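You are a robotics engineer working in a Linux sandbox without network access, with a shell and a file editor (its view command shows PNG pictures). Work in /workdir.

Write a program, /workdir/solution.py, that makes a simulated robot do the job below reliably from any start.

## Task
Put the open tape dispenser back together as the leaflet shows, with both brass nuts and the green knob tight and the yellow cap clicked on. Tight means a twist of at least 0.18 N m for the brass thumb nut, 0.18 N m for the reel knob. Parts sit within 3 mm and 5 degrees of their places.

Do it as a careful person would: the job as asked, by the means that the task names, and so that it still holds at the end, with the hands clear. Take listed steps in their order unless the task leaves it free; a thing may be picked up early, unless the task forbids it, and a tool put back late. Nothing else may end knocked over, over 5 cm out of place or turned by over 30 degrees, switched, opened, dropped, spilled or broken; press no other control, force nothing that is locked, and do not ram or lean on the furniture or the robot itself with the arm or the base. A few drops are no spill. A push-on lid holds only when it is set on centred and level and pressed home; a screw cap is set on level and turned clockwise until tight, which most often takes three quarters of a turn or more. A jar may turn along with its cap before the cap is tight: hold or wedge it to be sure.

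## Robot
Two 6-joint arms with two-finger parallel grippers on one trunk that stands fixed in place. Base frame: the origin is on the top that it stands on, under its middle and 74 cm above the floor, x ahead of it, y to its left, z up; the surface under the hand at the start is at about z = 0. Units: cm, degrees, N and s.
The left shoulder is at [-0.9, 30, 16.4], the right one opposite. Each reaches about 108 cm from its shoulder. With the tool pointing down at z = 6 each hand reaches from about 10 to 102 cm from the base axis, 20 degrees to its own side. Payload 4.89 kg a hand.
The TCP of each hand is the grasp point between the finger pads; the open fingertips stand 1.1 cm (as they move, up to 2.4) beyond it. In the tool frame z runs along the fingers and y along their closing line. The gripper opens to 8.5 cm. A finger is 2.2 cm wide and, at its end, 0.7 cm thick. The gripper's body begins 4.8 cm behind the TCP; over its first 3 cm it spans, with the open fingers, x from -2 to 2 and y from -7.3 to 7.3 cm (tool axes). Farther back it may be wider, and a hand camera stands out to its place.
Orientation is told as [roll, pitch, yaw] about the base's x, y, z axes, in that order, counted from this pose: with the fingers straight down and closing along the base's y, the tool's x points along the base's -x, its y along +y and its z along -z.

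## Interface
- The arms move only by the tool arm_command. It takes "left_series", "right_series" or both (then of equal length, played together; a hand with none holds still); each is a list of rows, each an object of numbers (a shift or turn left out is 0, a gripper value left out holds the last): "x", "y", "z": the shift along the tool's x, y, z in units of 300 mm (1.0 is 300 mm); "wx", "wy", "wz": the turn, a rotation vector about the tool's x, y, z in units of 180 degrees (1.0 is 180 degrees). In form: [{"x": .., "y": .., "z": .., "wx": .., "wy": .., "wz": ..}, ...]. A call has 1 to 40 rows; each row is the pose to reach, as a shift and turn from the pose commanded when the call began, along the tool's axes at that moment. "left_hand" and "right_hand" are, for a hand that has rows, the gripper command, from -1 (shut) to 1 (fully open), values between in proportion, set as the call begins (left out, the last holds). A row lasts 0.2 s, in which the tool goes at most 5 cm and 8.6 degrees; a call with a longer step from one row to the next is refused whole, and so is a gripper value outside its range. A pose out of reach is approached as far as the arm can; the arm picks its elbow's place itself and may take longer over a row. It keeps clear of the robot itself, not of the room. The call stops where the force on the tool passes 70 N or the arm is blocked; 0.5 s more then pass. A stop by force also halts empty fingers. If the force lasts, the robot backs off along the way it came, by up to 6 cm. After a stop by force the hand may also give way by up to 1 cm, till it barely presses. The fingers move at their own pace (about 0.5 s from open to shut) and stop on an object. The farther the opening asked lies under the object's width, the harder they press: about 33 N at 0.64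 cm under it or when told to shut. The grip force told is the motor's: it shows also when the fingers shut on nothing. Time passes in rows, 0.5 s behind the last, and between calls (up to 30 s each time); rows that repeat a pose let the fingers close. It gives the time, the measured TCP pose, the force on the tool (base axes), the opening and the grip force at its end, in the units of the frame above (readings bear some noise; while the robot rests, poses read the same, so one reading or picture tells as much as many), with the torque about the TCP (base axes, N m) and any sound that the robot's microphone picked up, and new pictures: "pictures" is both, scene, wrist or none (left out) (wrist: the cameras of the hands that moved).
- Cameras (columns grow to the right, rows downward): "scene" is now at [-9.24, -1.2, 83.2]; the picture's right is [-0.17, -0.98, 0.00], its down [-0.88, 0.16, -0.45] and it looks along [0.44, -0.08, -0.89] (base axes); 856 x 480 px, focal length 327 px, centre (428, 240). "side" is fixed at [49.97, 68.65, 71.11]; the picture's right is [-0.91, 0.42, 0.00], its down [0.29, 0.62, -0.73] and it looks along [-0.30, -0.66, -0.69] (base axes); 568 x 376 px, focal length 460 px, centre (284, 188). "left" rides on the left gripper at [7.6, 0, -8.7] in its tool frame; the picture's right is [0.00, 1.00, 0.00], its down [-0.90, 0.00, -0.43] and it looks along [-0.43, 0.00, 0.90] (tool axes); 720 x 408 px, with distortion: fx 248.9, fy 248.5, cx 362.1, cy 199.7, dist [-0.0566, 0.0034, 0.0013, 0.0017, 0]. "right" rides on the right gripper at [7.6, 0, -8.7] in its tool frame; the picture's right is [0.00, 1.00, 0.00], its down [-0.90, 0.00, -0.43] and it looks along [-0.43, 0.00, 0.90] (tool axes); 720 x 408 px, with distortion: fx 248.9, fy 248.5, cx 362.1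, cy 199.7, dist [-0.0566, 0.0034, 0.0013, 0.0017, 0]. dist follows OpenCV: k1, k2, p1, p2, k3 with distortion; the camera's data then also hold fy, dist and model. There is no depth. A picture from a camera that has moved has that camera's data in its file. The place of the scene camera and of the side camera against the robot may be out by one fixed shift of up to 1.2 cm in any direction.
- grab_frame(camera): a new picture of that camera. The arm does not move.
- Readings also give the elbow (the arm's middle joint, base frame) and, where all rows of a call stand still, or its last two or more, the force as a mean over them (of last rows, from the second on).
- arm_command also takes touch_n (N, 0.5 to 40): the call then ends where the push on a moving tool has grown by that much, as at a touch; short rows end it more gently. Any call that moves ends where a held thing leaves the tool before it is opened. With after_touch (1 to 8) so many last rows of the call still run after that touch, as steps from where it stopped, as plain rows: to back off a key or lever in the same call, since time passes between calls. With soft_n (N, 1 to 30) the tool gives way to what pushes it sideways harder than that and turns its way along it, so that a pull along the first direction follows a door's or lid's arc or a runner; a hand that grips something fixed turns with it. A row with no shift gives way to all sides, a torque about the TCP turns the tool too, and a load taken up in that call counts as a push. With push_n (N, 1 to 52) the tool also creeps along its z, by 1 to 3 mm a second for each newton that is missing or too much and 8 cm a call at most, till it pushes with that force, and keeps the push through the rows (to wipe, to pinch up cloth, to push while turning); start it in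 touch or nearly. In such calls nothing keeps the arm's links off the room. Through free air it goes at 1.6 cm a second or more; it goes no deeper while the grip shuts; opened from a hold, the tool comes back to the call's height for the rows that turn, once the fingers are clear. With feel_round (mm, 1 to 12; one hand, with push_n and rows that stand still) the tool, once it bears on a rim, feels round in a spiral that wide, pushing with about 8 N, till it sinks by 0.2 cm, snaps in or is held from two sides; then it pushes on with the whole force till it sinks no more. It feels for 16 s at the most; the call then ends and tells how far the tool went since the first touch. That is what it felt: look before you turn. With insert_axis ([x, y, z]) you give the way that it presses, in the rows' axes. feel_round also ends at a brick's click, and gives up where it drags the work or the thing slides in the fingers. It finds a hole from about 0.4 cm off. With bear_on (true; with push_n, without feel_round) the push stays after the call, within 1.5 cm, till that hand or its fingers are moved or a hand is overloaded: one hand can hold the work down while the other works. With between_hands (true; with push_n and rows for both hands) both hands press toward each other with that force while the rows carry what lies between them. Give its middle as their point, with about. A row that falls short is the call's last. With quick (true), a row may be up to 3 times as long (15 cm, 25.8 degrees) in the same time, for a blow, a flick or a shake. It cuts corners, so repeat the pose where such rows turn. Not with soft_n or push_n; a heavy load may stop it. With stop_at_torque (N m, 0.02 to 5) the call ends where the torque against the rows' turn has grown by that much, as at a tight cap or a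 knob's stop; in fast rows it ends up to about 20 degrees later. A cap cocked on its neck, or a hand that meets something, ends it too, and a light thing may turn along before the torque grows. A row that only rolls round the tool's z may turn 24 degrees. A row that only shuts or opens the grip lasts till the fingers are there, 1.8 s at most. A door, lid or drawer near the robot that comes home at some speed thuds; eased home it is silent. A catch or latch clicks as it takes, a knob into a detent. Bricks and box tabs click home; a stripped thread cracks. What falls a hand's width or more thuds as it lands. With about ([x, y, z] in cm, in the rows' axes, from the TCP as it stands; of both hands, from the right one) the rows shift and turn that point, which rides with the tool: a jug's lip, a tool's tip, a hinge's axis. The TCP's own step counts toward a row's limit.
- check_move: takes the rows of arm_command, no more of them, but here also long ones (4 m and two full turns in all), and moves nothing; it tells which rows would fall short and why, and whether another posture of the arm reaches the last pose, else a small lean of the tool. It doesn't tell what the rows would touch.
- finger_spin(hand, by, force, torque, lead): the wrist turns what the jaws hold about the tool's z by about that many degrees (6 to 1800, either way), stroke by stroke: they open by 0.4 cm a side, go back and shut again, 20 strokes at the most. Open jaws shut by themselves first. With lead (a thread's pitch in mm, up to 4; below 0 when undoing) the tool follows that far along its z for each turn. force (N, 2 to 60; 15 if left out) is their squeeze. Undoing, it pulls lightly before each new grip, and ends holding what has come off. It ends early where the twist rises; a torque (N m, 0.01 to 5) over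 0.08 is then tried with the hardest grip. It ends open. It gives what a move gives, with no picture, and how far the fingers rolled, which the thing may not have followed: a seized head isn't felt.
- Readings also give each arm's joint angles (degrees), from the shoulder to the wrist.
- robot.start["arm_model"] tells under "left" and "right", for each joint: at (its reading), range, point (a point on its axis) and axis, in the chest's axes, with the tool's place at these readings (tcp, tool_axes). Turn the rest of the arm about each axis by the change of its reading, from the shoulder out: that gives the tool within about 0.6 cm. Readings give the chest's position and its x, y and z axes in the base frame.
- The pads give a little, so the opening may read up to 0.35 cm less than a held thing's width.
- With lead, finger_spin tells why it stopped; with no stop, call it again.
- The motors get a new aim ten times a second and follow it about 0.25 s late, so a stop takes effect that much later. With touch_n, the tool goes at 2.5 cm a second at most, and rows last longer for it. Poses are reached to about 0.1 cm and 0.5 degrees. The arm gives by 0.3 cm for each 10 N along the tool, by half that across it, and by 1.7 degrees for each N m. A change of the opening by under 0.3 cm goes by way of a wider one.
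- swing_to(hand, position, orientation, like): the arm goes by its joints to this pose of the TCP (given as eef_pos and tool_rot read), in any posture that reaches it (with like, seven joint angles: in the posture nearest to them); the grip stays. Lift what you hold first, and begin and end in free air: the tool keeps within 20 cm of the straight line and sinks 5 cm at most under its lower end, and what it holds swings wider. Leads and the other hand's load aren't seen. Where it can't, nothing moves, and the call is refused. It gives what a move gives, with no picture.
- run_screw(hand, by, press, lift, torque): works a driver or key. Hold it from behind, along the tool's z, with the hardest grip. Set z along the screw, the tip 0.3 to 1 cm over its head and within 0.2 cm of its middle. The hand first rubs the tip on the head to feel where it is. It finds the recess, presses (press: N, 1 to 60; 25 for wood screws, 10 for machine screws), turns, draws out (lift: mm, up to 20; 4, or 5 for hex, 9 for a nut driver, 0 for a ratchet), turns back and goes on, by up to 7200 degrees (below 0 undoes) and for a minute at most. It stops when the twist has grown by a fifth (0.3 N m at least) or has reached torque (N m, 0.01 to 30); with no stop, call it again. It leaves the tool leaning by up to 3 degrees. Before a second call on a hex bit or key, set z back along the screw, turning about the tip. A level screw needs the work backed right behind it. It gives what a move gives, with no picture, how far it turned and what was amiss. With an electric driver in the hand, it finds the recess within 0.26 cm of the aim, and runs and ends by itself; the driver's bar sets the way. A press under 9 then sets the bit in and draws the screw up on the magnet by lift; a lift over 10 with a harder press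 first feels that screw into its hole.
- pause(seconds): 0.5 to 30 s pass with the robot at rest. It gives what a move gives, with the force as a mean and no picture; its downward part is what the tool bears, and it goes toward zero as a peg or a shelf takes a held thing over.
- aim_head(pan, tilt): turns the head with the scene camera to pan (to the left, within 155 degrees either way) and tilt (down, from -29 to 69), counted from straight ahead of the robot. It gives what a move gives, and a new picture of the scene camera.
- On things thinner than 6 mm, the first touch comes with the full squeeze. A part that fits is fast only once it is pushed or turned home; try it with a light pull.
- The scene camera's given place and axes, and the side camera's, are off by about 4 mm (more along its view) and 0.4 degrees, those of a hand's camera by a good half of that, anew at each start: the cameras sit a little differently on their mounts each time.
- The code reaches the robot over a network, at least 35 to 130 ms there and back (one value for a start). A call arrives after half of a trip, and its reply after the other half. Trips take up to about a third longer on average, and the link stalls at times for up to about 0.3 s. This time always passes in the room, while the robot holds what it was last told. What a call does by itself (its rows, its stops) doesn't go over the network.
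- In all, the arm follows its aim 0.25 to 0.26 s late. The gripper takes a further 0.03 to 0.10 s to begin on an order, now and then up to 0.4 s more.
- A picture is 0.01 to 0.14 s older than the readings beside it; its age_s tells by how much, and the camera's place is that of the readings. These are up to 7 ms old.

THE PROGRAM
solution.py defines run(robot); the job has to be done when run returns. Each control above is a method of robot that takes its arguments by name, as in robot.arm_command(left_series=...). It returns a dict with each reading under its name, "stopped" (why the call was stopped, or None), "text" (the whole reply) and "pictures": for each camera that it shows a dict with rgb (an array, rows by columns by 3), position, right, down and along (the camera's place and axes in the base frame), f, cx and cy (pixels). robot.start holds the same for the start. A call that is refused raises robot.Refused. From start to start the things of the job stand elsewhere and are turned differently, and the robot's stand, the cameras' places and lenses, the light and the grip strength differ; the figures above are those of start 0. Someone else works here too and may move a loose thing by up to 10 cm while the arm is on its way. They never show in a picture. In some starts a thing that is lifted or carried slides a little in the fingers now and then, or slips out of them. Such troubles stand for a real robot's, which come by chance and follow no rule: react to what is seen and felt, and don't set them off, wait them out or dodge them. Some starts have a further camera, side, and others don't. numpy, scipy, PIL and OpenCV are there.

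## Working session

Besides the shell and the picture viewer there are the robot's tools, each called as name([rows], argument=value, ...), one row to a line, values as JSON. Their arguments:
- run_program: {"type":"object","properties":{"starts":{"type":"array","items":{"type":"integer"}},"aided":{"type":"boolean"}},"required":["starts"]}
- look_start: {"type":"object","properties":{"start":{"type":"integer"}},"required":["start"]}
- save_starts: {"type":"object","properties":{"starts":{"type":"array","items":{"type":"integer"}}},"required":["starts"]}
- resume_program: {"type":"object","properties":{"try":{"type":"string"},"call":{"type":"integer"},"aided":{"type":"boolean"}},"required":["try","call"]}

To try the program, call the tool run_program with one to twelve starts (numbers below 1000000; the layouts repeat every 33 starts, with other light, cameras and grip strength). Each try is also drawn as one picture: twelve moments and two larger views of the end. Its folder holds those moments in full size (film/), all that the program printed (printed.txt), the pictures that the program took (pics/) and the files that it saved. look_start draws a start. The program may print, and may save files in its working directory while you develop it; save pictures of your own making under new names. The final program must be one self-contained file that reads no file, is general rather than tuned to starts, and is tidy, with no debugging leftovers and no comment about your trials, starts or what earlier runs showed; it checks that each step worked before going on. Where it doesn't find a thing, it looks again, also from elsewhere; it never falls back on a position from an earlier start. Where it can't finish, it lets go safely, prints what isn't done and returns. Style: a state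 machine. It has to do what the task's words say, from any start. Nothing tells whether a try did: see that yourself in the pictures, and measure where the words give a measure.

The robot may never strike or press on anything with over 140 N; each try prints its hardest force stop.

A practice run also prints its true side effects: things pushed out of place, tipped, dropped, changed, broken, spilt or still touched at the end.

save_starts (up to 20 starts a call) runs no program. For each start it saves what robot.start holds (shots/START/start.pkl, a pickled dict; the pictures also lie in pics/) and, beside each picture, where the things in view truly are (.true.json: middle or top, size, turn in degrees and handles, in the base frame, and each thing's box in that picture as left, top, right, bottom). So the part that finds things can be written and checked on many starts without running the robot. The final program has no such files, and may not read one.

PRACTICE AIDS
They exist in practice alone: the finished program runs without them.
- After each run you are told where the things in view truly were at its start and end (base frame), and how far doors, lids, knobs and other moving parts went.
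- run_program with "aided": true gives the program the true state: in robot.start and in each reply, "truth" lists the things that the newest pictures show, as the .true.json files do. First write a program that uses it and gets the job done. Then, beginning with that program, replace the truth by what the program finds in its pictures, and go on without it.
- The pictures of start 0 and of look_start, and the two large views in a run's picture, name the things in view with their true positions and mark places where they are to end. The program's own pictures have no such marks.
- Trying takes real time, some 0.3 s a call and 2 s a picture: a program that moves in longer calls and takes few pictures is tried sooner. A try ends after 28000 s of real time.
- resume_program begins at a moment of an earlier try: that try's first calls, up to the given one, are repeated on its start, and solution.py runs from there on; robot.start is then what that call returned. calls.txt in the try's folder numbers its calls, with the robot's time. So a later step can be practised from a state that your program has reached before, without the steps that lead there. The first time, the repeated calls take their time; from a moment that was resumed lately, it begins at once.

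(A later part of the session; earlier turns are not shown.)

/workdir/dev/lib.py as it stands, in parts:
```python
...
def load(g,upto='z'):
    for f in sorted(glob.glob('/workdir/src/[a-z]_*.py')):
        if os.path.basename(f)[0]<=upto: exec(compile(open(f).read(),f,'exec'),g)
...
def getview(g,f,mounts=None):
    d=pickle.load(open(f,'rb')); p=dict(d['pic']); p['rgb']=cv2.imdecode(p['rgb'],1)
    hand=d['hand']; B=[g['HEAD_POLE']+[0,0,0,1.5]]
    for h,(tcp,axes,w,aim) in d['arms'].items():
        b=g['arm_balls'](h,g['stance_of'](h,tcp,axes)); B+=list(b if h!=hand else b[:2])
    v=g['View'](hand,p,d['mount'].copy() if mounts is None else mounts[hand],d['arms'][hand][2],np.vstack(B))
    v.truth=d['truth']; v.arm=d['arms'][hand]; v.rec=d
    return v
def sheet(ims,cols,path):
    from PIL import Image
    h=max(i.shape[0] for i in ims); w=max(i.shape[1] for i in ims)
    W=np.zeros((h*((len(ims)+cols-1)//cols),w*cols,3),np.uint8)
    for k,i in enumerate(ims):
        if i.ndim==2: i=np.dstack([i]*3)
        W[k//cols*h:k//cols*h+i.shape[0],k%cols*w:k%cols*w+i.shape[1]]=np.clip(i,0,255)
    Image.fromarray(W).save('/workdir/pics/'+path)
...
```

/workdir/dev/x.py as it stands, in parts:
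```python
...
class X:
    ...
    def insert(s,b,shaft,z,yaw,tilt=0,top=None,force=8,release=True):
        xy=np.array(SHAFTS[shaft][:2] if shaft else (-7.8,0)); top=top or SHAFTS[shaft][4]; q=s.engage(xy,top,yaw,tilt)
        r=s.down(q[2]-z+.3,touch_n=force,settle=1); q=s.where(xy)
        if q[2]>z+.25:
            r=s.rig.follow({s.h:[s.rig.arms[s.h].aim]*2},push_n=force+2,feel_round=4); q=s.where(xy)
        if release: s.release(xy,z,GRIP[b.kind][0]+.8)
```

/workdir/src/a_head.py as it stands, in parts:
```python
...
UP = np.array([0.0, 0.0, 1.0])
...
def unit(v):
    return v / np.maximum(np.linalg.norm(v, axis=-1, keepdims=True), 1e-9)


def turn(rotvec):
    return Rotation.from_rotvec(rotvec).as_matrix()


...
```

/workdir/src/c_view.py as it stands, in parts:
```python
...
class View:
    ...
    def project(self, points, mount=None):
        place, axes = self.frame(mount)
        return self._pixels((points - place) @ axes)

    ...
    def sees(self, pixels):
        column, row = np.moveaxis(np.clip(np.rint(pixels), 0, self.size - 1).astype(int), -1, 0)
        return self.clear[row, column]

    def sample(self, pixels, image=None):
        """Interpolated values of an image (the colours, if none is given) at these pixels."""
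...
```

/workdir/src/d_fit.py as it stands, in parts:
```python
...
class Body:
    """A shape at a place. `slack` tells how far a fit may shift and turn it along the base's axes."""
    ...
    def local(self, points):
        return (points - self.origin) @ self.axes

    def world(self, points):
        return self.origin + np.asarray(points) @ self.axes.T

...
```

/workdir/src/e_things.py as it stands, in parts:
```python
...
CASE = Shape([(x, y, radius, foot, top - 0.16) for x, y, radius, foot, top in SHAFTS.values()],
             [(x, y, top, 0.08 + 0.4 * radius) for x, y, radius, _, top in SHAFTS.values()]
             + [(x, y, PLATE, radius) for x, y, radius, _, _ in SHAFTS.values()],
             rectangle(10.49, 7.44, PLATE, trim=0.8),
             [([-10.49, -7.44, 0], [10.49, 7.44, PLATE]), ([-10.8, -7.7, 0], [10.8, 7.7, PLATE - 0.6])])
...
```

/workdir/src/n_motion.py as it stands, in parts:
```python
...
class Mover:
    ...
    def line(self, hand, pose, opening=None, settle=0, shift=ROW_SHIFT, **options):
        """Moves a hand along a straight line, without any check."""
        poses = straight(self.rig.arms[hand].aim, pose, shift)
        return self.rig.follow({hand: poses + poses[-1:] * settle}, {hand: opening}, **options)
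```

View /workdir/pics/a.png

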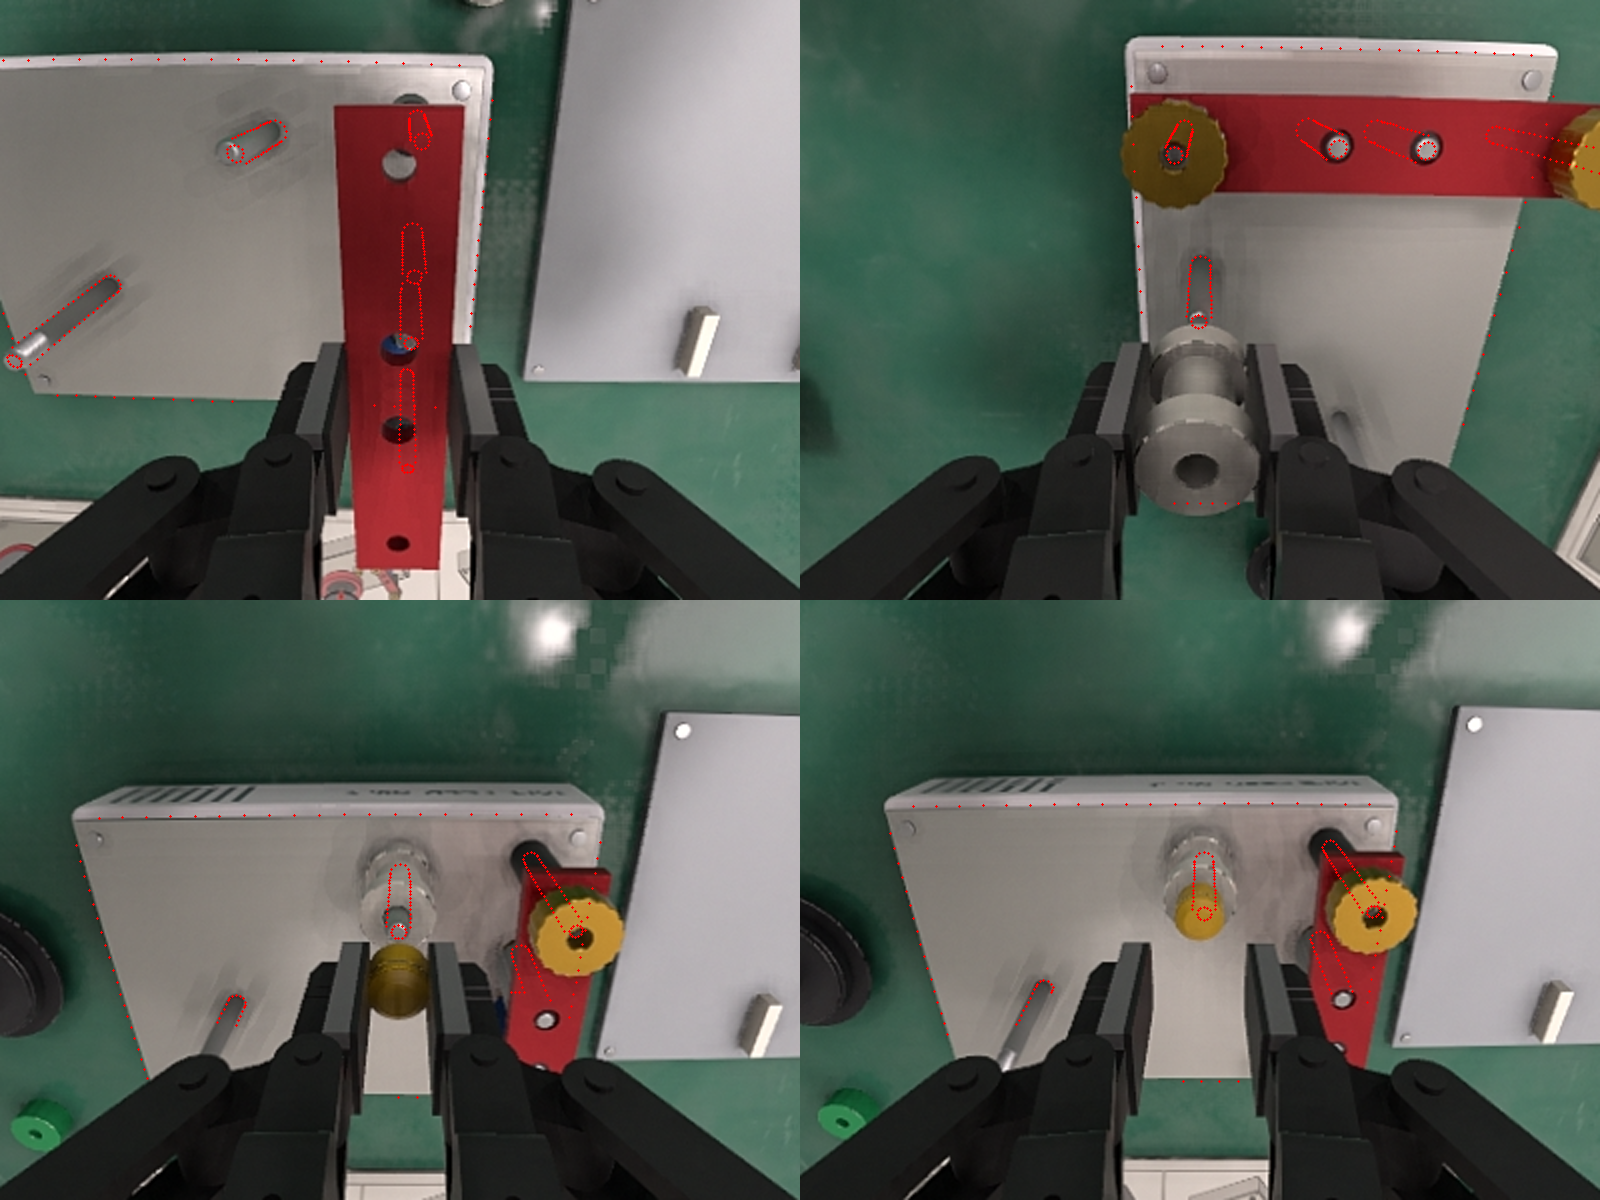

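```bash
cd /workdir && cat > dev/g10.py <<'EOF'
import sys,glob; sys.path.insert(0,'/workdir/dev')
import lib; lib.load(globals(),'e')
import pickle
P,pose,M=pickle.load(open('/tmp/g1.pkl','rb'))
V=[lib.getview(globals(),f,M) for f in sorted(glob.glob('runs/007_start10/v*.pkl'))][:12]
b=Body(CASE,pose[:3],turn(pose[3]*UP)); ims=[]
for ax,sg,half,oh in[(0,1,10.5,6),(0,-1,10.5,6),(1,1,7.5,9),(1,-1,7.5,9)]:
    im=np.zeros((420,420,3),np.uint8)
    for v in V:
        eye=b.local(v.place); out=np.zeros(3); out[ax]=sg; al=np.zeros(3); al[1-ax]=1
        e=np.array([eye@out-half,eye[2]-5]); d=unit(e); nrm=np.array([d[1],-d[0]])
        s=np.arange(-.7,.7,.01); t=np.linspace(-oh,oh,30)
        X=b.world(out*half+5*UP+s[:,None,None]*(nrm[0]*out+nrm[1]*UP)+t[None,:,None]*al); p=v.project(X); ok=v.sees(p).all(0)
        if ok.sum()<10: continue
        c=np.median(v.sample(p)[:,ok],1); g=np.linalg.norm(ndimage.gaussian_filter1d(c,2,axis=0,order=1),axis=1)
        for i in np.nonzero((g==ndimage.maximum_filter1d(g,15))&(g>.5))[0]:
            a=s[i]*nrm; f=lambda q:(int(210+q[0]*200),int(150-q[1]*200))
            cv2.line(im,f(a-2*d),f(a+2*d),(255,255,0) if g[i]>3 else (0,120,255),1,cv2.LINE_AA)
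    for k in range(-5,6): cv2.circle(im,(210+k*40,150),2,(255,0,0),-1); cv2.circle(im,(210,150+k*40),2,(255,0,0),-1)
    ims.append(im)
lib.sheet(ims,4,'a.png')
EOF
python3 dev/g10.py; python3 - <<'EOF'
import sys; sys.path.insert(0,'/workdir/dev'); import lib,cv2,pickle,numpy as np
ims=[]
for n in ('flange','flange2','cap','feed'):
    im=cv2.imread('/workdir/runs/004_start0/%s.png'%n)[...,::-1]; ims.append(cv2.resize(im[70:270,250:470],None,fx=1.9,fy=1.9,interpolation=cv2.INTER_CUBIC))
lib.sheet([np.hstack(ims),cv2.imread('/workdir/pics/a.png')[...,::-1]],1,'a.png')
EOF
```

```text
(no output)
```

View /workdir/pics/a.png

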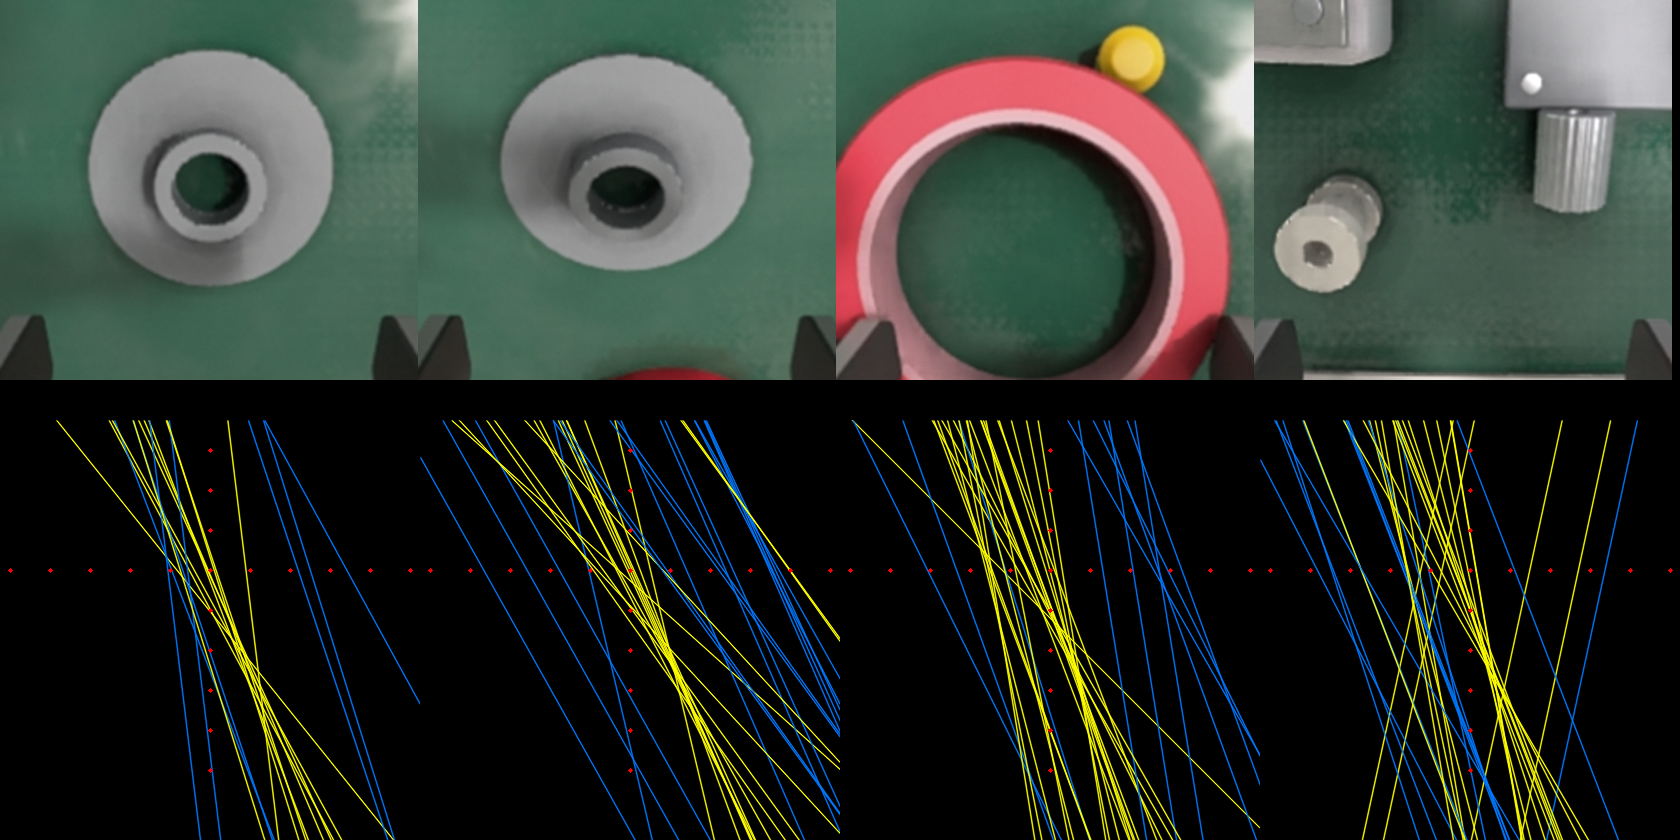

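```bash
cd /workdir && ls && ls src dev runs && wc -l src/*.py dev/*.py && cat dev/build.sh dev/show.sh
```

```text
__pycache__
dev
pics
runs
shots
solution.py
src
start0
truthlib.py
dev:
T10.py
base.py
build.sh
cover.py
g1.py
g10.py
g2.py
g3.py
g4.py
g5.py
g6.py
g7.py
g8.py
g9.py
k1.py
k2.py
k3.py
lib.py
mont.py
rec.py
show.sh
t1.py
t2.py
t3.py
t4.py
t5.py
t6.py
t7.py
t8.py
t9.py
util.py
v.py
x.py

runs:
003_start0
004_start0
005_start0
006_start0
006_start1
006_start17
006_start26
006_start3
006_start9
007_start10
008_start10
009_start10
010_start10
011_start10
012_start10
013_start10
014_start10
015_start10
016_start10
017_start10

src:
a_head.py
b_body.py
c_view.py
d_fit.py
e_things.py
m_rig.py
n_motion.py
   37 src/a_head.py
  114 src/b_body.py
   88 src/c_view.py
  149 src/d_fit.py
   38 src/e_things.py
   95 src/m_rig.py
  100 src/n_motion.py
    1 dev/T10.py
   47 dev/base.py
   42 dev/cover.py
   78 dev/g1.py
   21 dev/g10.py
   25 dev/g2.py
   11 dev/g3.py
   18 dev/g4.py
   20 dev/g5.py
    8 dev/g6.py
   15 dev/g7.py
   11 dev/g8.py
    7 dev/g9.py
   20 dev/k1.py
   10 dev/k2.py
    9 dev/k3.py
   28 dev/lib.py
   10 dev/mont.py
   31 dev/rec.py
   12 dev/t1.py
   32 dev/t2.py
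   29 dev/t3.py
   21 dev/t4.py
   23 dev/t5.py
   21 dev/t6.py
   10 dev/t7.py
   16 dev/t8.py
   17 dev/t9.py
   29 dev/util.py
   10 dev/v.py
   80 dev/x.py
 1333 total
#!/bin/bash
# usage: build.sh [extra files]
cd /workdir; cat src/[a-z]_*.py "$@" > solution.py; python3 -m py_compile solution.py && wc -l solution.py
#!/bin/bash
sed -E 's/\[[0-9]+ [0-9.]+\] arm_co//; s/np.float64//g; s/; the commanded pose[^]]*//; s/stopped in row/STOP/; s/the force on the tool changed by as much as was asked/touch/; s/ \((left|right) hand\)//; s/ +/ /g; s/\{.(left|right)_hand.: ([-0-9.]*)\}/h\2/; s/ \{\}//; s/the (left|right) tool went since the first touch/went/; s/\[ /[/g' "$1" | cut -c1-${2:-260}
```

```bash
cd /workdir && cat src/a_head.py src/b_body.py src/c_view.py
```

```text
"""Reassembles the open tape dispenser with two arms and their hand cameras.

Lengths are in cm, forces in N, and angles in radians unless a name says degrees.
"""
import functools
import itertools
from dataclasses import dataclass, field

import cv2
import numpy as np
from scipy import ndimage, optimize
from scipy.spatial.transform import Rotation

UP = np.array([0.0, 0.0, 1.0])
DEG = np.pi / 180


def unit(v):
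    return v / np.maximum(np.linalg.norm(v, axis=-1, keepdims=True), 1e-9)


def turn(rotvec):
    return Rotation.from_rotvec(rotvec).as_matrix()


def angle_between(a, b):
    return Rotation.from_matrix(a.T @ b).magnitude()


def wrap(angle):
    return (angle + np.pi) % (2 * np.pi) - np.pi


def heading(angle):
    return np.stack([np.cos(angle), np.sin(angle), np.zeros_like(angle)], -1)


# ---------------------------------------------------------------- the robot's shape

HANDS = ("left", "right")
MIRROR = {"left": np.array([1.0, 1, 1]), "right": np.array([1.0, -1, 1])}
POINTING_DOWN = np.diag([-1.0, 1, -1])
SHOULDER = np.array([6.0, 42.0, 16.4])
UPPER_ARM, FOREARM, WRIST_OFFSET, WRIST_LINK, WRIST_TO_TCP = 42.5, 39.2, 13.35, 10.0, 24.2
FULL_OPENING = 8.5
CAMERA_PLACE = np.array([7.6, 0.0, -8.7])


def tool_axes(yaw, tilt=0.0):
    """Tool axes; a positive tilt leans the fingers away from the camera's side."""
    return turn(yaw * UP) @ turn([0, -tilt, 0]) @ POINTING_DOWN


def fingertip(opening):
    """How far the fingertips stand beyond the TCP."""
    return np.sqrt(5.75 ** 2 - (opening / 2 - 0.57) ** 2) - 3.3


def stance_of(hand, tcp, axes):
    """Arm coordinates of a pose: azimuth, reach and height of the wrist, and three wrist angles."""
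    x, z = axes[:, 0] * MIRROR[hand], axes[:, 2] * MIRROR[hand]
    wrist = tcp * MIRROR[hand] - WRIST_TO_TCP * z - SHOULDER
    reach = np.sqrt(max(wrist[0] ** 2 + wrist[1] ** 2 - WRIST_OFFSET ** 2, 1.0))
    azimuth = np.arctan2(wrist[1], wrist[0]) + np.arctan2(WRIST_OFFSET, reach)
    ahead, aside = heading(azimuth), heading(azimuth + np.pi / 2)
    pitch = np.pi / 2 - np.arctan2(z @ ahead, -z[2])
    link = np.sin(pitch) * ahead + np.cos(pitch) * UP
    roll = np.arctan2(np.cross(z, link) @ x, -link @ x)
    return np.array([azimuth, reach, wrist[2], pitch, np.arcsin(np.clip(z @ aside, -1, 1)), roll])


def pose_of(hand, stance):
    azimuth, reach, height, pitch, lean, roll = stance
    ahead, aside = heading(azimuth), heading(azimuth + np.pi / 2)
    link = np.sin(pitch) * ahead + np.cos(pitch) * UP
    z = np.cos(lean) * (np.cos(pitch) * ahead - np.sin(pitch) * UP) + np.sin(lean) * aside
    x = np.sin(roll) * np.cross(z, link) - np.cos(roll) * link
    tcp = SHOULDER + reach * ahead - WRIST_OFFSET * aside + height * UP + WRIST_TO_TCP * z
    x, z = x * MIRROR[hand], z * MIRROR[hand]
    return tcp * MIRROR[hand], np.stack([x, np.cross(z, x), z], 1)


def arm_bend(stance):
    """Shoulder and elbow angles of a stance."""
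    _, reach, height, pitch = stance[:4]
    out, up = reach - WRIST_LINK * np.sin(pitch), height - WRIST_LINK * np.cos(pitch)
    cosine = (out ** 2 + up ** 2 - UPPER_ARM ** 2 - FOREARM ** 2) / (2 * UPPER_ARM * FOREARM)
    elbow = np.arccos(np.clip(cosine, -1, 1))
    return np.arctan2(out, up) - np.arctan2(FOREARM * np.sin(elbow), UPPER_ARM + FOREARM * np.cos(elbow)), elbow


def in_range(stance):
    shoulder, elbow = arm_bend(stance)
    return (22 * DEG < elbow < 155 * DEG and shoulder > -85 * DEG and abs(stance[0]) < 165 * DEG
            and abs(stance[4]) < 62 * DEG and abs(stance[5]) < 168 * DEG)


def rod(a, b, radius, count):
    """A row of balls (x, y, z, radius) from a to b."""
    return np.column_stack([np.linspace(a, b, count), np.full(count, radius)])


HAND_BALLS = np.array([[0, 0, 0.8, 1.7], [0, 1.8, -2, 2.2], [0, -1.8, -2, 2.2], [0, 3.8, -5.5, 2.8],
                       [0, -3.8, -5.5, 2.8], [0, 0, -9, 4.6], [0, 0, -14, 4.2], [0, 0, -19, 4.0],
                       [8.0, 0, -9.8, 3.0], [-4.2, 0, -8.8, 2.4]])
HEAD_POLE = np.vstack([[[0, 0, 1.5, 3.4], [0, 0, 4.6, 3.4]], rod([-9, 0, 9], [-1, 0, 9], 2.5, 4),
                       rod([-2, 0, 10], [-19, 0, 85], 1.6, 26)])


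def arm_balls(hand, stance):
    """Balls that cover an arm, in three groups: foot and upper arm, forearm, wrist and hand."""
    azimuth, reach, height, pitch = stance[:4]
    ahead, aside = heading(azimuth), heading(azimuth + np.pi / 2)
    shoulder = arm_bend(stance)[0]
    elbow = SHOULDER + UPPER_ARM * (np.sin(shoulder) * ahead + np.cos(shoulder) * UP)
    wrist = SHOULDER + reach * ahead + height * UP
    knuckle = wrist - WRIST_LINK * (np.sin(pitch) * ahead + np.cos(pitch) * UP)
    upper = np.vstack([[[*SHOULDER[:2], 0, 7.8]], rod(SHOULDER - 11 * UP, SHOULDER + 2 * UP, 6.4, 4),
                       rod(SHOULDER - 5 * aside, SHOULDER - 15.5 * aside, 6.6, 4),
                       rod(SHOULDER - 13.8 * aside, elbow - 13.8 * aside, 5.4, 10),
                       rod(elbow - 15.5 * aside, elbow - 2 * aside, 6.6, 4)])
    fore = np.vstack([rod(elbow - 0.7 * aside, knuckle - 0.7 * aside, 4.4, 10),
                      rod(knuckle + 2 * aside, knuckle - 9 * aside, 4.4, 4)])
    lower = rod(knuckle - WRIST_OFFSET * aside, wrist - WRIST_OFFSET * aside, 4.6, 3)
    for group in (upper, fore, lower):
        group[:, :3] *= MIRROR[hand]
    tcp, axes = pose_of(hand, stance)
    gripper = np.column_stack([tcp + HAND_BALLS[:, :3] @ axes.T, HAND_BALLS[:, 3]])
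    return upper, fore, np.vstack([lower, gripper])


def gap(a, b):
    """The least distance between two sets of balls."""
    return (np.linalg.norm(a[:, None, :3] - b[None, :, :3], axis=2) - a[:, None, 3] - b[None, :, 3]).min()


def gripper_boxes(opening):
    """Boxes (low corner, high corner) in tool axes that cover the fingers, then the rest of the hand."""
    inner, tip = opening / 2, fingertip(opening)
    finger = [([-1.1, inner, tip - 3.8], [1.1, inner + 0.75, tip]),
              ([-1.1, inner, tip - 3.8], [1.1, inner + 1.1, tip - 1.7]),
              ([-1.3, inner, tip - 4.5], [1.3, inner + 1.9, tip - 3.3]),
              ([-1.3, inner, tip - 6.0], [1.3, inner + 3.1, tip - 4.0]),
              ([-2.0, inner, tip - 6.0], [2.0, inner + 1.4, tip - 3.9]),
              ([-2.0, min(inner, 2.0), -9.3], [2.0, max(6.3, inner + 3.1), tip - 6.0])]
    boxes = finger + [([lo[0], -hi[1], lo[2]], [hi[0], -lo[1], hi[2]]) for lo, hi in finger]
    boxes += [([-3.8, -3.8, -20], [3.8, 3.8, -6.3]), ([-5.8, -2.2, -11], [-3.8, 2.2, -6.8]),
              ([3.8, -2.2, -12.5], [10.2, 2.2, -7.6])]
    return np.array(boxes, float)


# ---------------------------------------------------------------- pictures

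class View:
    """One picture of a hand camera. `mount` is that camera's shared correction: shift and turn."""

    def __init__(self, hand, picture, mount, opening, robot_balls):
        self.hand, self.mount, self.rgb = hand, mount, picture["rgb"]
        self.given_place = np.array(picture["position"], float)
        axes = np.stack([picture["right"], picture["down"], picture["along"]], 1)
        self.given_axes = Rotation.from_matrix(axes).as_matrix()
        self.focal = np.array([picture["f"], picture.get("fy", picture["f"])])
        self.centre = np.array([picture["cx"], picture["cy"]])
        self.dist = np.array(picture.get("dist", np.zeros(5)))
        self.size = np.array(self.rgb.shape[1::-1])
        self.colour = cv2.GaussianBlur(self.rgb.astype(np.float32), (0, 0), 0.6)
        self.clear = self._unblocked(opening, robot_balls)
        self.grain = self._edge_directions()

    def frame(self, mount=None):
        mount = self.mount if mount is None else mount
        return self.given_place + self.given_axes @ mount[:3], self.given_axes @ turn(mount[3:])

    @property
    def place(self):
        return self.frame()[0]

    def _pixels(self, local):
        depth = np.maximum(local[..., 2], 0.5)
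        x, y = local[..., 0] / depth, local[..., 1] / depth
        k1, k2, p1, p2, k3 = self.dist
        r2 = np.minimum(x * x + y * y, 6.0)
        radial = 1 + r2 * (k1 + r2 * (k2 + r2 * k3))
        bent = np.stack([x * radial + 2 * p1 * x * y + p2 * (r2 + 2 * x * x),
                         y * radial + 2 * p2 * x * y + p1 * (r2 + 2 * y * y)], -1)
        return np.where(local[..., 2:] > 0.5, bent * self.focal + self.centre, -1000.0)

    def project(self, points, mount=None):
        place, axes = self.frame(mount)
        return self._pixels((points - place) @ axes)

    def rays(self, pixels):
        matrix = np.array([[self.focal[0], 0, self.centre[0]], [0, self.focal[1], self.centre[1]], [0, 0, 1]])
        flat = cv2.undistortPointsIter(np.array(pixels, float).reshape(-1, 1, 2), matrix, self.dist, None, None,
                                       (cv2.TERM_CRITERIA_COUNT, 20, 0))[:, 0]
        return unit(np.column_stack([flat, np.ones(len(flat))])) @ self.frame()[1].T

    def on_plane(self, pixels, height):
        rays, place = self.rays(pixels), self.place
        return place + rays * ((height - place[2]) / np.minimum(rays[:, 2], -1e-3))[:, None]

    def _unblocked(self, opening, robot_balls):
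        """Mask of the pixels that neither the gripper nor an arm covers."""
        blocked = np.zeros(self.rgb.shape[:2], np.uint8)
        to_camera = np.array([[0, 1, 0], [-0.903, 0, -0.43], [-0.43, 0, 0.903]])
        corners = np.indices((2, 2, 2)).reshape(3, -1).T
        for low, high in gripper_boxes(opening)[:-2]:
            low[2] = max(low[2], -9.0)
            local = (low + corners * (high - low) - CAMERA_PLACE) @ to_camera.T
            cv2.fillConvexPoly(blocked, cv2.convexHull(self._pixels(local).astype(np.int32)), 1)
        blocked = cv2.dilate(blocked, np.ones((13, 13), np.uint8))
        coarse = np.stack(np.meshgrid(np.arange(2, self.size[0], 4), np.arange(2, self.size[1], 4)), -1)
        offsets = robot_balls[:, :3] - self.given_place
        along = self.rays(coarse) @ offsets.T
        hit = ((along > 0) & ((offsets ** 2).sum(1) - along ** 2 < (robot_balls[:, 3] + 0.3) ** 2)).any(1)
        blocked |= cv2.resize(hit.reshape(coarse.shape[:2]).astype(np.uint8), tuple(self.size))
        blocked[:3] = blocked[-3:] = blocked[:, :3] = blocked[:, -3:] = 1
        return blocked == 0

    def _edge_directions(self):
        """For each pixel the doubled angle of its edge's normal, as a vector that is longer where it is distinct."""
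        across, down = (cv2.Sobel(self.colour, cv2.CV_32F, *order, scale=1 / 8) for order in ((1, 0), (0, 1)))
        doubled = np.stack([(across ** 2 - down ** 2).sum(2), 2 * (across * down).sum(2)], -1)
        floor = 5.0 ** 2 + (0.03 * self.colour.sum(2)) ** 2 / 3
        return doubled / ((across ** 2 + down ** 2).sum(2) + floor)[..., None] * self.clear[..., None]

    def sees(self, pixels):
        column, row = np.moveaxis(np.clip(np.rint(pixels), 0, self.size - 1).astype(int), -1, 0)
        return self.clear[row, column]

    def sample(self, pixels, image=None):
        """Interpolated values of an image (the colours, if none is given) at these pixels."""
        image = self.colour if image is None else image
        flat = pixels.astype(np.float32).reshape(-1, 2)
        padded = np.vstack([flat, np.zeros((-len(flat) % 256, 2), np.float32)]).reshape(-1, 256, 2)
        values = cv2.remap(image, padded, None, cv2.INTER_LINEAR, borderMode=cv2.BORDER_REPLICATE)
        return values.reshape(-1, *image.shape[2:])[:len(flat)].reshape(*pixels.shape[:-1], *image.shape[2:])
```

```bash
cd /workdir && cat src/d_fit.py src/e_things.py
```

```text
# ---------------------------------------------------------------- fitting shapes to pictures

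class Shape:
    """A thing in its own frame.

    Its bulk is posts (x, y, radius, foot, top) and blocks (low corner, high corner);
    its edges are the posts' sides, level circles (x, y, z, radius) and lines (start, end).
    """

    def __init__(self, posts=(), circles=(), lines=(), blocks=(), spacing=0.3):
        self.posts, self.blocks = np.reshape(posts, (-1, 5)), np.reshape(blocks, (-1, 2, 3))
        self.spacing = spacing
        points, tangents = [np.zeros((0, 3))], [np.zeros((0, 3))]
        for x, y, z, radius in circles:
            angles = np.linspace(0, 2 * np.pi, int(np.clip(2 * np.pi * radius / spacing, 12, 48)), endpoint=False)
            points.append([x, y, z] + radius * heading(angles))
            tangents.append(heading(angles + np.pi / 2))
        for start, end in np.reshape(lines, (-1, 2, 3)):
            points.append(self._spread(start, end))
            tangents.append(np.tile(unit(end - start), (len(points[-1]), 1)))
        self.points, self.tangents = np.vstack(points), np.vstack(tangents)

    def _spread(self, start, end):
        count = int(np.clip(np.linalg.norm(end - start) / self.spacing, 1, 20))
        return start + (end - start) * (np.arange(count)[:, None] + 0.5) / count

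    def distance(self, points):
        """How far each point is from the bulk; below 0 inside it."""
        x, y, radius, foot, top = self.posts.T[:, :, None]
        beyond = np.stack([np.hypot(points[:, 0] - x, points[:, 1] - y) - radius,
                           np.maximum(points[:, 2] - top, foot - points[:, 2])], -1)
        boxed = np.maximum(self.blocks[:, :1] - points, points - self.blocks[:, 1:])
        return np.vstack([np.linalg.norm(out.clip(0), axis=2) + out.max(2).clip(None, 0)
                          for out in (beyond, boxed)]).min(0)

    def hides(self, points, eye):
        """Which of these points the bulk covers from the eye."""
        ray = np.where(np.abs(eye - points) < 1e-6, 1e-6, eye - points)
        faces = np.sort([(self.blocks[:, :1] + 0.03 - points) / ray, (self.blocks[:, 1:] - 0.03 - points) / ray], axis=0)
        boxed = faces[0].max(2).clip(0) < faces[1].min(2).clip(None, 1)
        x, y, radius, foot, top = self.posts.T[:, :, None]
        ends = np.sort([(foot + 0.03 - points[:, 2]) / ray[:, 2], (top - 0.03 - points[:, 2]) / ray[:, 2]], axis=0).clip(0, 1)
        dx, dy = points[:, 0] - x, points[:, 1] - y
        nearest = np.clip(-(dx * ray[:, 0] + dy * ray[:, 1]) / np.maximum((ray[:, :2] ** 2).sum(1), 1e-9), *ends)
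        inside = np.hypot(dx + nearest * ray[:, 0], dy + nearest * ray[:, 1]) < radius - 0.03
        return (inside & (ends[1] > ends[0])).any(0) | boxed.any(0)

    def outline(self, eye):
        """Points on the edges that show from the eye, and the edges' directions there."""
        points, tangents = [self.points], [self.tangents]
        for x, y, radius, foot, top in self.posts:
            away = np.hypot(eye[0] - x, eye[1] - y)
            if away > 1.5 * radius and top - foot > 0.5:
                sides = heading(np.arctan2(eye[1] - y, eye[0] - x) + np.arccos(radius / away) * np.array([1, -1]))
                for side in radius * sides:
                    points.append(self._spread(side + [x, y, foot], side + [x, y, top]))
                    tangents.append(np.tile(UP, (len(points[-1]), 1)))
        points, tangents = np.vstack(points), np.vstack(tangents)
        seen = ~self.hides(points, eye)
        return points[seen], tangents[seen]


class Body:
    """A shape at a place. `slack` tells how far a fit may shift and turn it along the base's axes."""

    def __init__(self, shape, origin, axes=np.eye(3), slack=(1, 1, 0, 0, 0, 0)):
        self.shape, self.origin, self.axes = shape, np.array(origin, float), np.array(axes, float)
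        self.slack = np.array(slack, float)

    def local(self, points):
        return (points - self.origin) @ self.axes

    def world(self, points):
        return self.origin + np.asarray(points) @ self.axes.T

    def distance(self, points):
        return self.shape.distance(self.local(points))

    def edges(self, view, others=()):
        """The points of its outline that a view can see, with their pixels and the edges' normals there."""
        points, tangents = self.shape.outline(self.local(view.place))
        points, tangents = self.world(points), tangents @ self.axes.T
        pixels = view.project(points)
        along = view.project(points + 0.05 * tangents) - pixels
        seen = view.sees(pixels) & (np.linalg.norm(along, axis=1) > 0.06)
        for other in others:
            if other is not self:
                seen &= ~other.shape.hides(other.local(points), other.local(view.place))
        return points[seen], pixels[seen], unit(along[seen, ::-1] * [1, -1])


def nearest_edges(view, pixels, normals, reach):
    """How far along each normal the picture has an edge, and how distinct that is (0 to 1)."""
    steps = np.arange(-reach - 1, reach + 1.1, 0.5)
    line = pixels[:, None] + steps[:, None] * normals[:, None]
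    aside = 0.5 * normals[:, None, ::-1] * [1, -1]
    profile = (view.sample(line + aside) + view.sample(line - aside)) / 2
    slope, steps = np.linalg.norm(profile[:, 2:] - profile[:, :-2], axis=2), steps[1:-1]
    inner = slope[:, 1:-1]
    peaks = (inner >= slope[:, 2:]) * (inner > slope[:, :-2]) * inner * np.exp(-1.4 * (steps[1:-1] / reach) ** 2)
    best, each = peaks.argmax(1) + 1, np.arange(len(pixels))
    before, peak, after = slope[each, best - 1], slope[each, best], slope[each, best + 1]
    offset = steps[best] + np.clip(0.25 * (before - after) / np.minimum(before - 2 * peak + after, -1e-6), -0.5, 0.5)
    return offset, (peaks.max(1) > 0) * peak ** 2 / (peak ** 2 + 10.0 ** 2)


MOUNT_SLACK = np.array([0.3, 0.3, 0.5, 0.3 * DEG, 0.3 * DEG, 0.3 * DEG])


def adjust(bodies, views, reaches=(4, 3, 2, 1.5, 1.5), others=(), calibrate=()):
    """Moves the bodies, and the camera mounts of the hands in `calibrate`, till the outlines lie on edges."""
    slack = np.concatenate([body.slack for body in bodies] + [MOUNT_SLACK] * len(calibrate))
    mounts = [next(view.mount for view in views if view.hand == hand) for hand in calibrate]
    moved = np.concatenate([np.zeros(6 * len(bodies)), *mounts]) / np.maximum(slack, 1e-9)
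    for reach in reaches:
        blocks, misses, weights = [], [], []
        for (index, body), view in itertools.product(enumerate(bodies), views):
            points, pixels, normals = body.edges(view, others)
            if len(points) < 6:
                continue
            miss, weight = nearest_edges(view, pixels, normals, reach)
            shift = ((view.project(points[:, None] + 0.01 * np.eye(3)) - pixels[:, None]) * normals[:, None]).sum(2) / 0.01
            block = np.zeros((len(points), len(slack)))
            block[:, 6 * index:6 * index + 6] = np.hstack([shift, np.cross(points - body.origin, shift)])
            if view.hand in calibrate:
                first = 6 * (len(bodies) + calibrate.index(view.hand))
                block[:, first:first + 6] = -np.hstack([shift @ view.given_axes,
                                                        np.cross(points - view.place, shift) @ view.given_axes])
            blocks.append(block * slack), misses.append(miss), weights.append(weight)
        if not blocks:
            return
        block, miss, weight = np.vstack(blocks), np.concatenate(misses), np.concatenate(weights)
        step = np.zeros(len(slack))
        for scale in np.geomspace(reach, max(reach / 5, 0.35), 4):
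            robust = weight / (1 + ((miss - block @ step) / scale) ** 2)
            step = np.linalg.solve(block.T @ (block * robust[:, None]) + np.eye(len(slack)),
                                   block.T @ (robust * miss) - moved)
        moved += step
        changes = (step * slack).reshape(-1, 6)
        for body, change in zip(bodies, changes):
            body.origin, body.axes = body.origin + change[:3], turn(change[3:]) @ body.axes
        for mount, change in zip(mounts, changes[len(bodies):]):
            mount += change


def edge_match(view, pixels, normals):
    """How well the picture's edges at these pixels run across these normals (-1 to 1)."""
    doubled = np.stack([normals[..., 0] ** 2 - normals[..., 1] ** 2, 2 * normals[..., 0] * normals[..., 1]], -1)
    return (view.sample(pixels, view.grain) * doubled).sum(-1)
# ---------------------------------------------------------------- the dispenser

def tube(radius, height, bore):
    return Shape([(0, 0, radius, 0, height)], [(0, 0, height, radius), (0, 0, 0, radius), (0, 0, height, bore)])


def rectangle(half_x, half_y, z, trim=0.0):
    corners = np.array([[half_x, half_y, z], [-half_x, half_y, z], [-half_x, -half_y, z], [half_x, -half_y, z]])
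    return [(a + trim * unit(b - a), b - trim * unit(b - a)) for a, b in zip(corners, np.roll(corners, -1, 0))]


PLATE = 5.0
SHAFTS = {"pinch": (-7.8, 1.23, 0.39, PLATE, 9.55), "feed": (-7.8, -1.23, 0.39, PLATE, 9.55),
          "far stud": (-7.8, 5.6, 0.29, PLATE, 10.9), "near stud": (-7.8, -5.6, 0.29, PLATE, 10.9),
          "guide": (-2.6, -5.0, 0.39, PLATE, 9.85), "spindle": (5.0, 1.4, 0.39, PLATE, 11.1)}
CASE = Shape([(x, y, radius, foot, top - 0.16) for x, y, radius, foot, top in SHAFTS.values()],
             [(x, y, top, 0.08 + 0.4 * radius) for x, y, radius, _, top in SHAFTS.values()]
             + [(x, y, PLATE, radius) for x, y, radius, _, _ in SHAFTS.values()],
             rectangle(10.49, 7.44, PLATE, trim=0.8),
             [([-10.49, -7.44, 0], [10.49, 7.44, PLATE]), ([-10.8, -7.7, 0], [10.8, 7.7, PLATE - 0.6])])
TRAY_TOP = 0.8
TRAY = Shape([(1.0, y, 0.3, TRAY_TOP, 2.3) for y in (3.0, 8.6)], [], rectangle(10.0, 12.5, TRAY_TOP, trim=0.5),
             [([-10, -12.5, 0], [10, 12.5, TRAY_TOP])] + [([4.9, y - 0.5, 0], [8.7, y + 0.5, 2.3]) for y in (-3.4, 3.4)])
LEAFLET_LEAN = turn([0, -54 * DEG, 0])
LEAFLET = Shape([], [], [([0, -20.5, 0], [0, 20.5, 0]), ([0.5, -21, 0], [32, -21, 0]), ([0.5, 21, 0], [32, 21, 0])],
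                [([0, -21, -20], [32.8, 21, 0])])
SHAPES = {
    "bush": tube(0.8, 0.9, 0.43), "sleeve": tube(0.8, 4.0, 0.34), "feed": tube(1.16, 3.0, 0.43),
    "pinch": tube(1.19, 3.0, 0.43), "nut": tube(1.25, 1.5, 0.35), "knob": tube(1.71, 1.6, 0.44),
    "cap": Shape([(0, 0, 0.8, 0, 1.2)], [(0, 0, 1.2, 0.8), (0, 0, 0, 0.8)]),
    "spool": Shape([(0, 0, 1.3, 3.3, 3.9), (0, 0, 0.85, 0.6, 3.3), (0, 0, 1.3, 0, 0.6)], [(0, 0, 3.9, 1.3), (0, 0, 3.9, 0.43), (0, 0, 0, 1.3)]),
    "hub": Shape([(0, 0, 1.29, 2.43, 4.6), (0, 0, 3.75, 1.24, 2.14), (0, 0, 4.58, 0.95, 1.24)],
                 [(0, 0, 4.6, 1.29), (0, 0, 4.6, 0.43), (0, 0, 2.43, 3.53), (0, 0, 1.24, 4.58)]),
    "roll": Shape([(0, 0, 5.27, 0, 2.0)], [(0, 0, 2.0, 5.25), (0, 0, 2.0, 3.83), (0, 0, 0, 5.27)]),
    "flange": Shape([(0, 0, 1.9, 0.3, 1.5), (0, 0, 4.6, 0, 0.3)], [(0, 0, 1.5, 1.9), (0, 0, 1.5, 1.33), (0, 0, 0.3, 4.6)]),
    "bar": Shape([], [(0, y, 0.6, 0.35) for y in (-5.6, 5.6)] + [(0, y, 0.6, 0.44) for y in (-1.23, 1.23)],
                 rectangle(1.3, 6.8, 0.6, trim=0.2), [([-1.3, -6.8, 0], [1.3, 6.8, 0.6])]),
}
```

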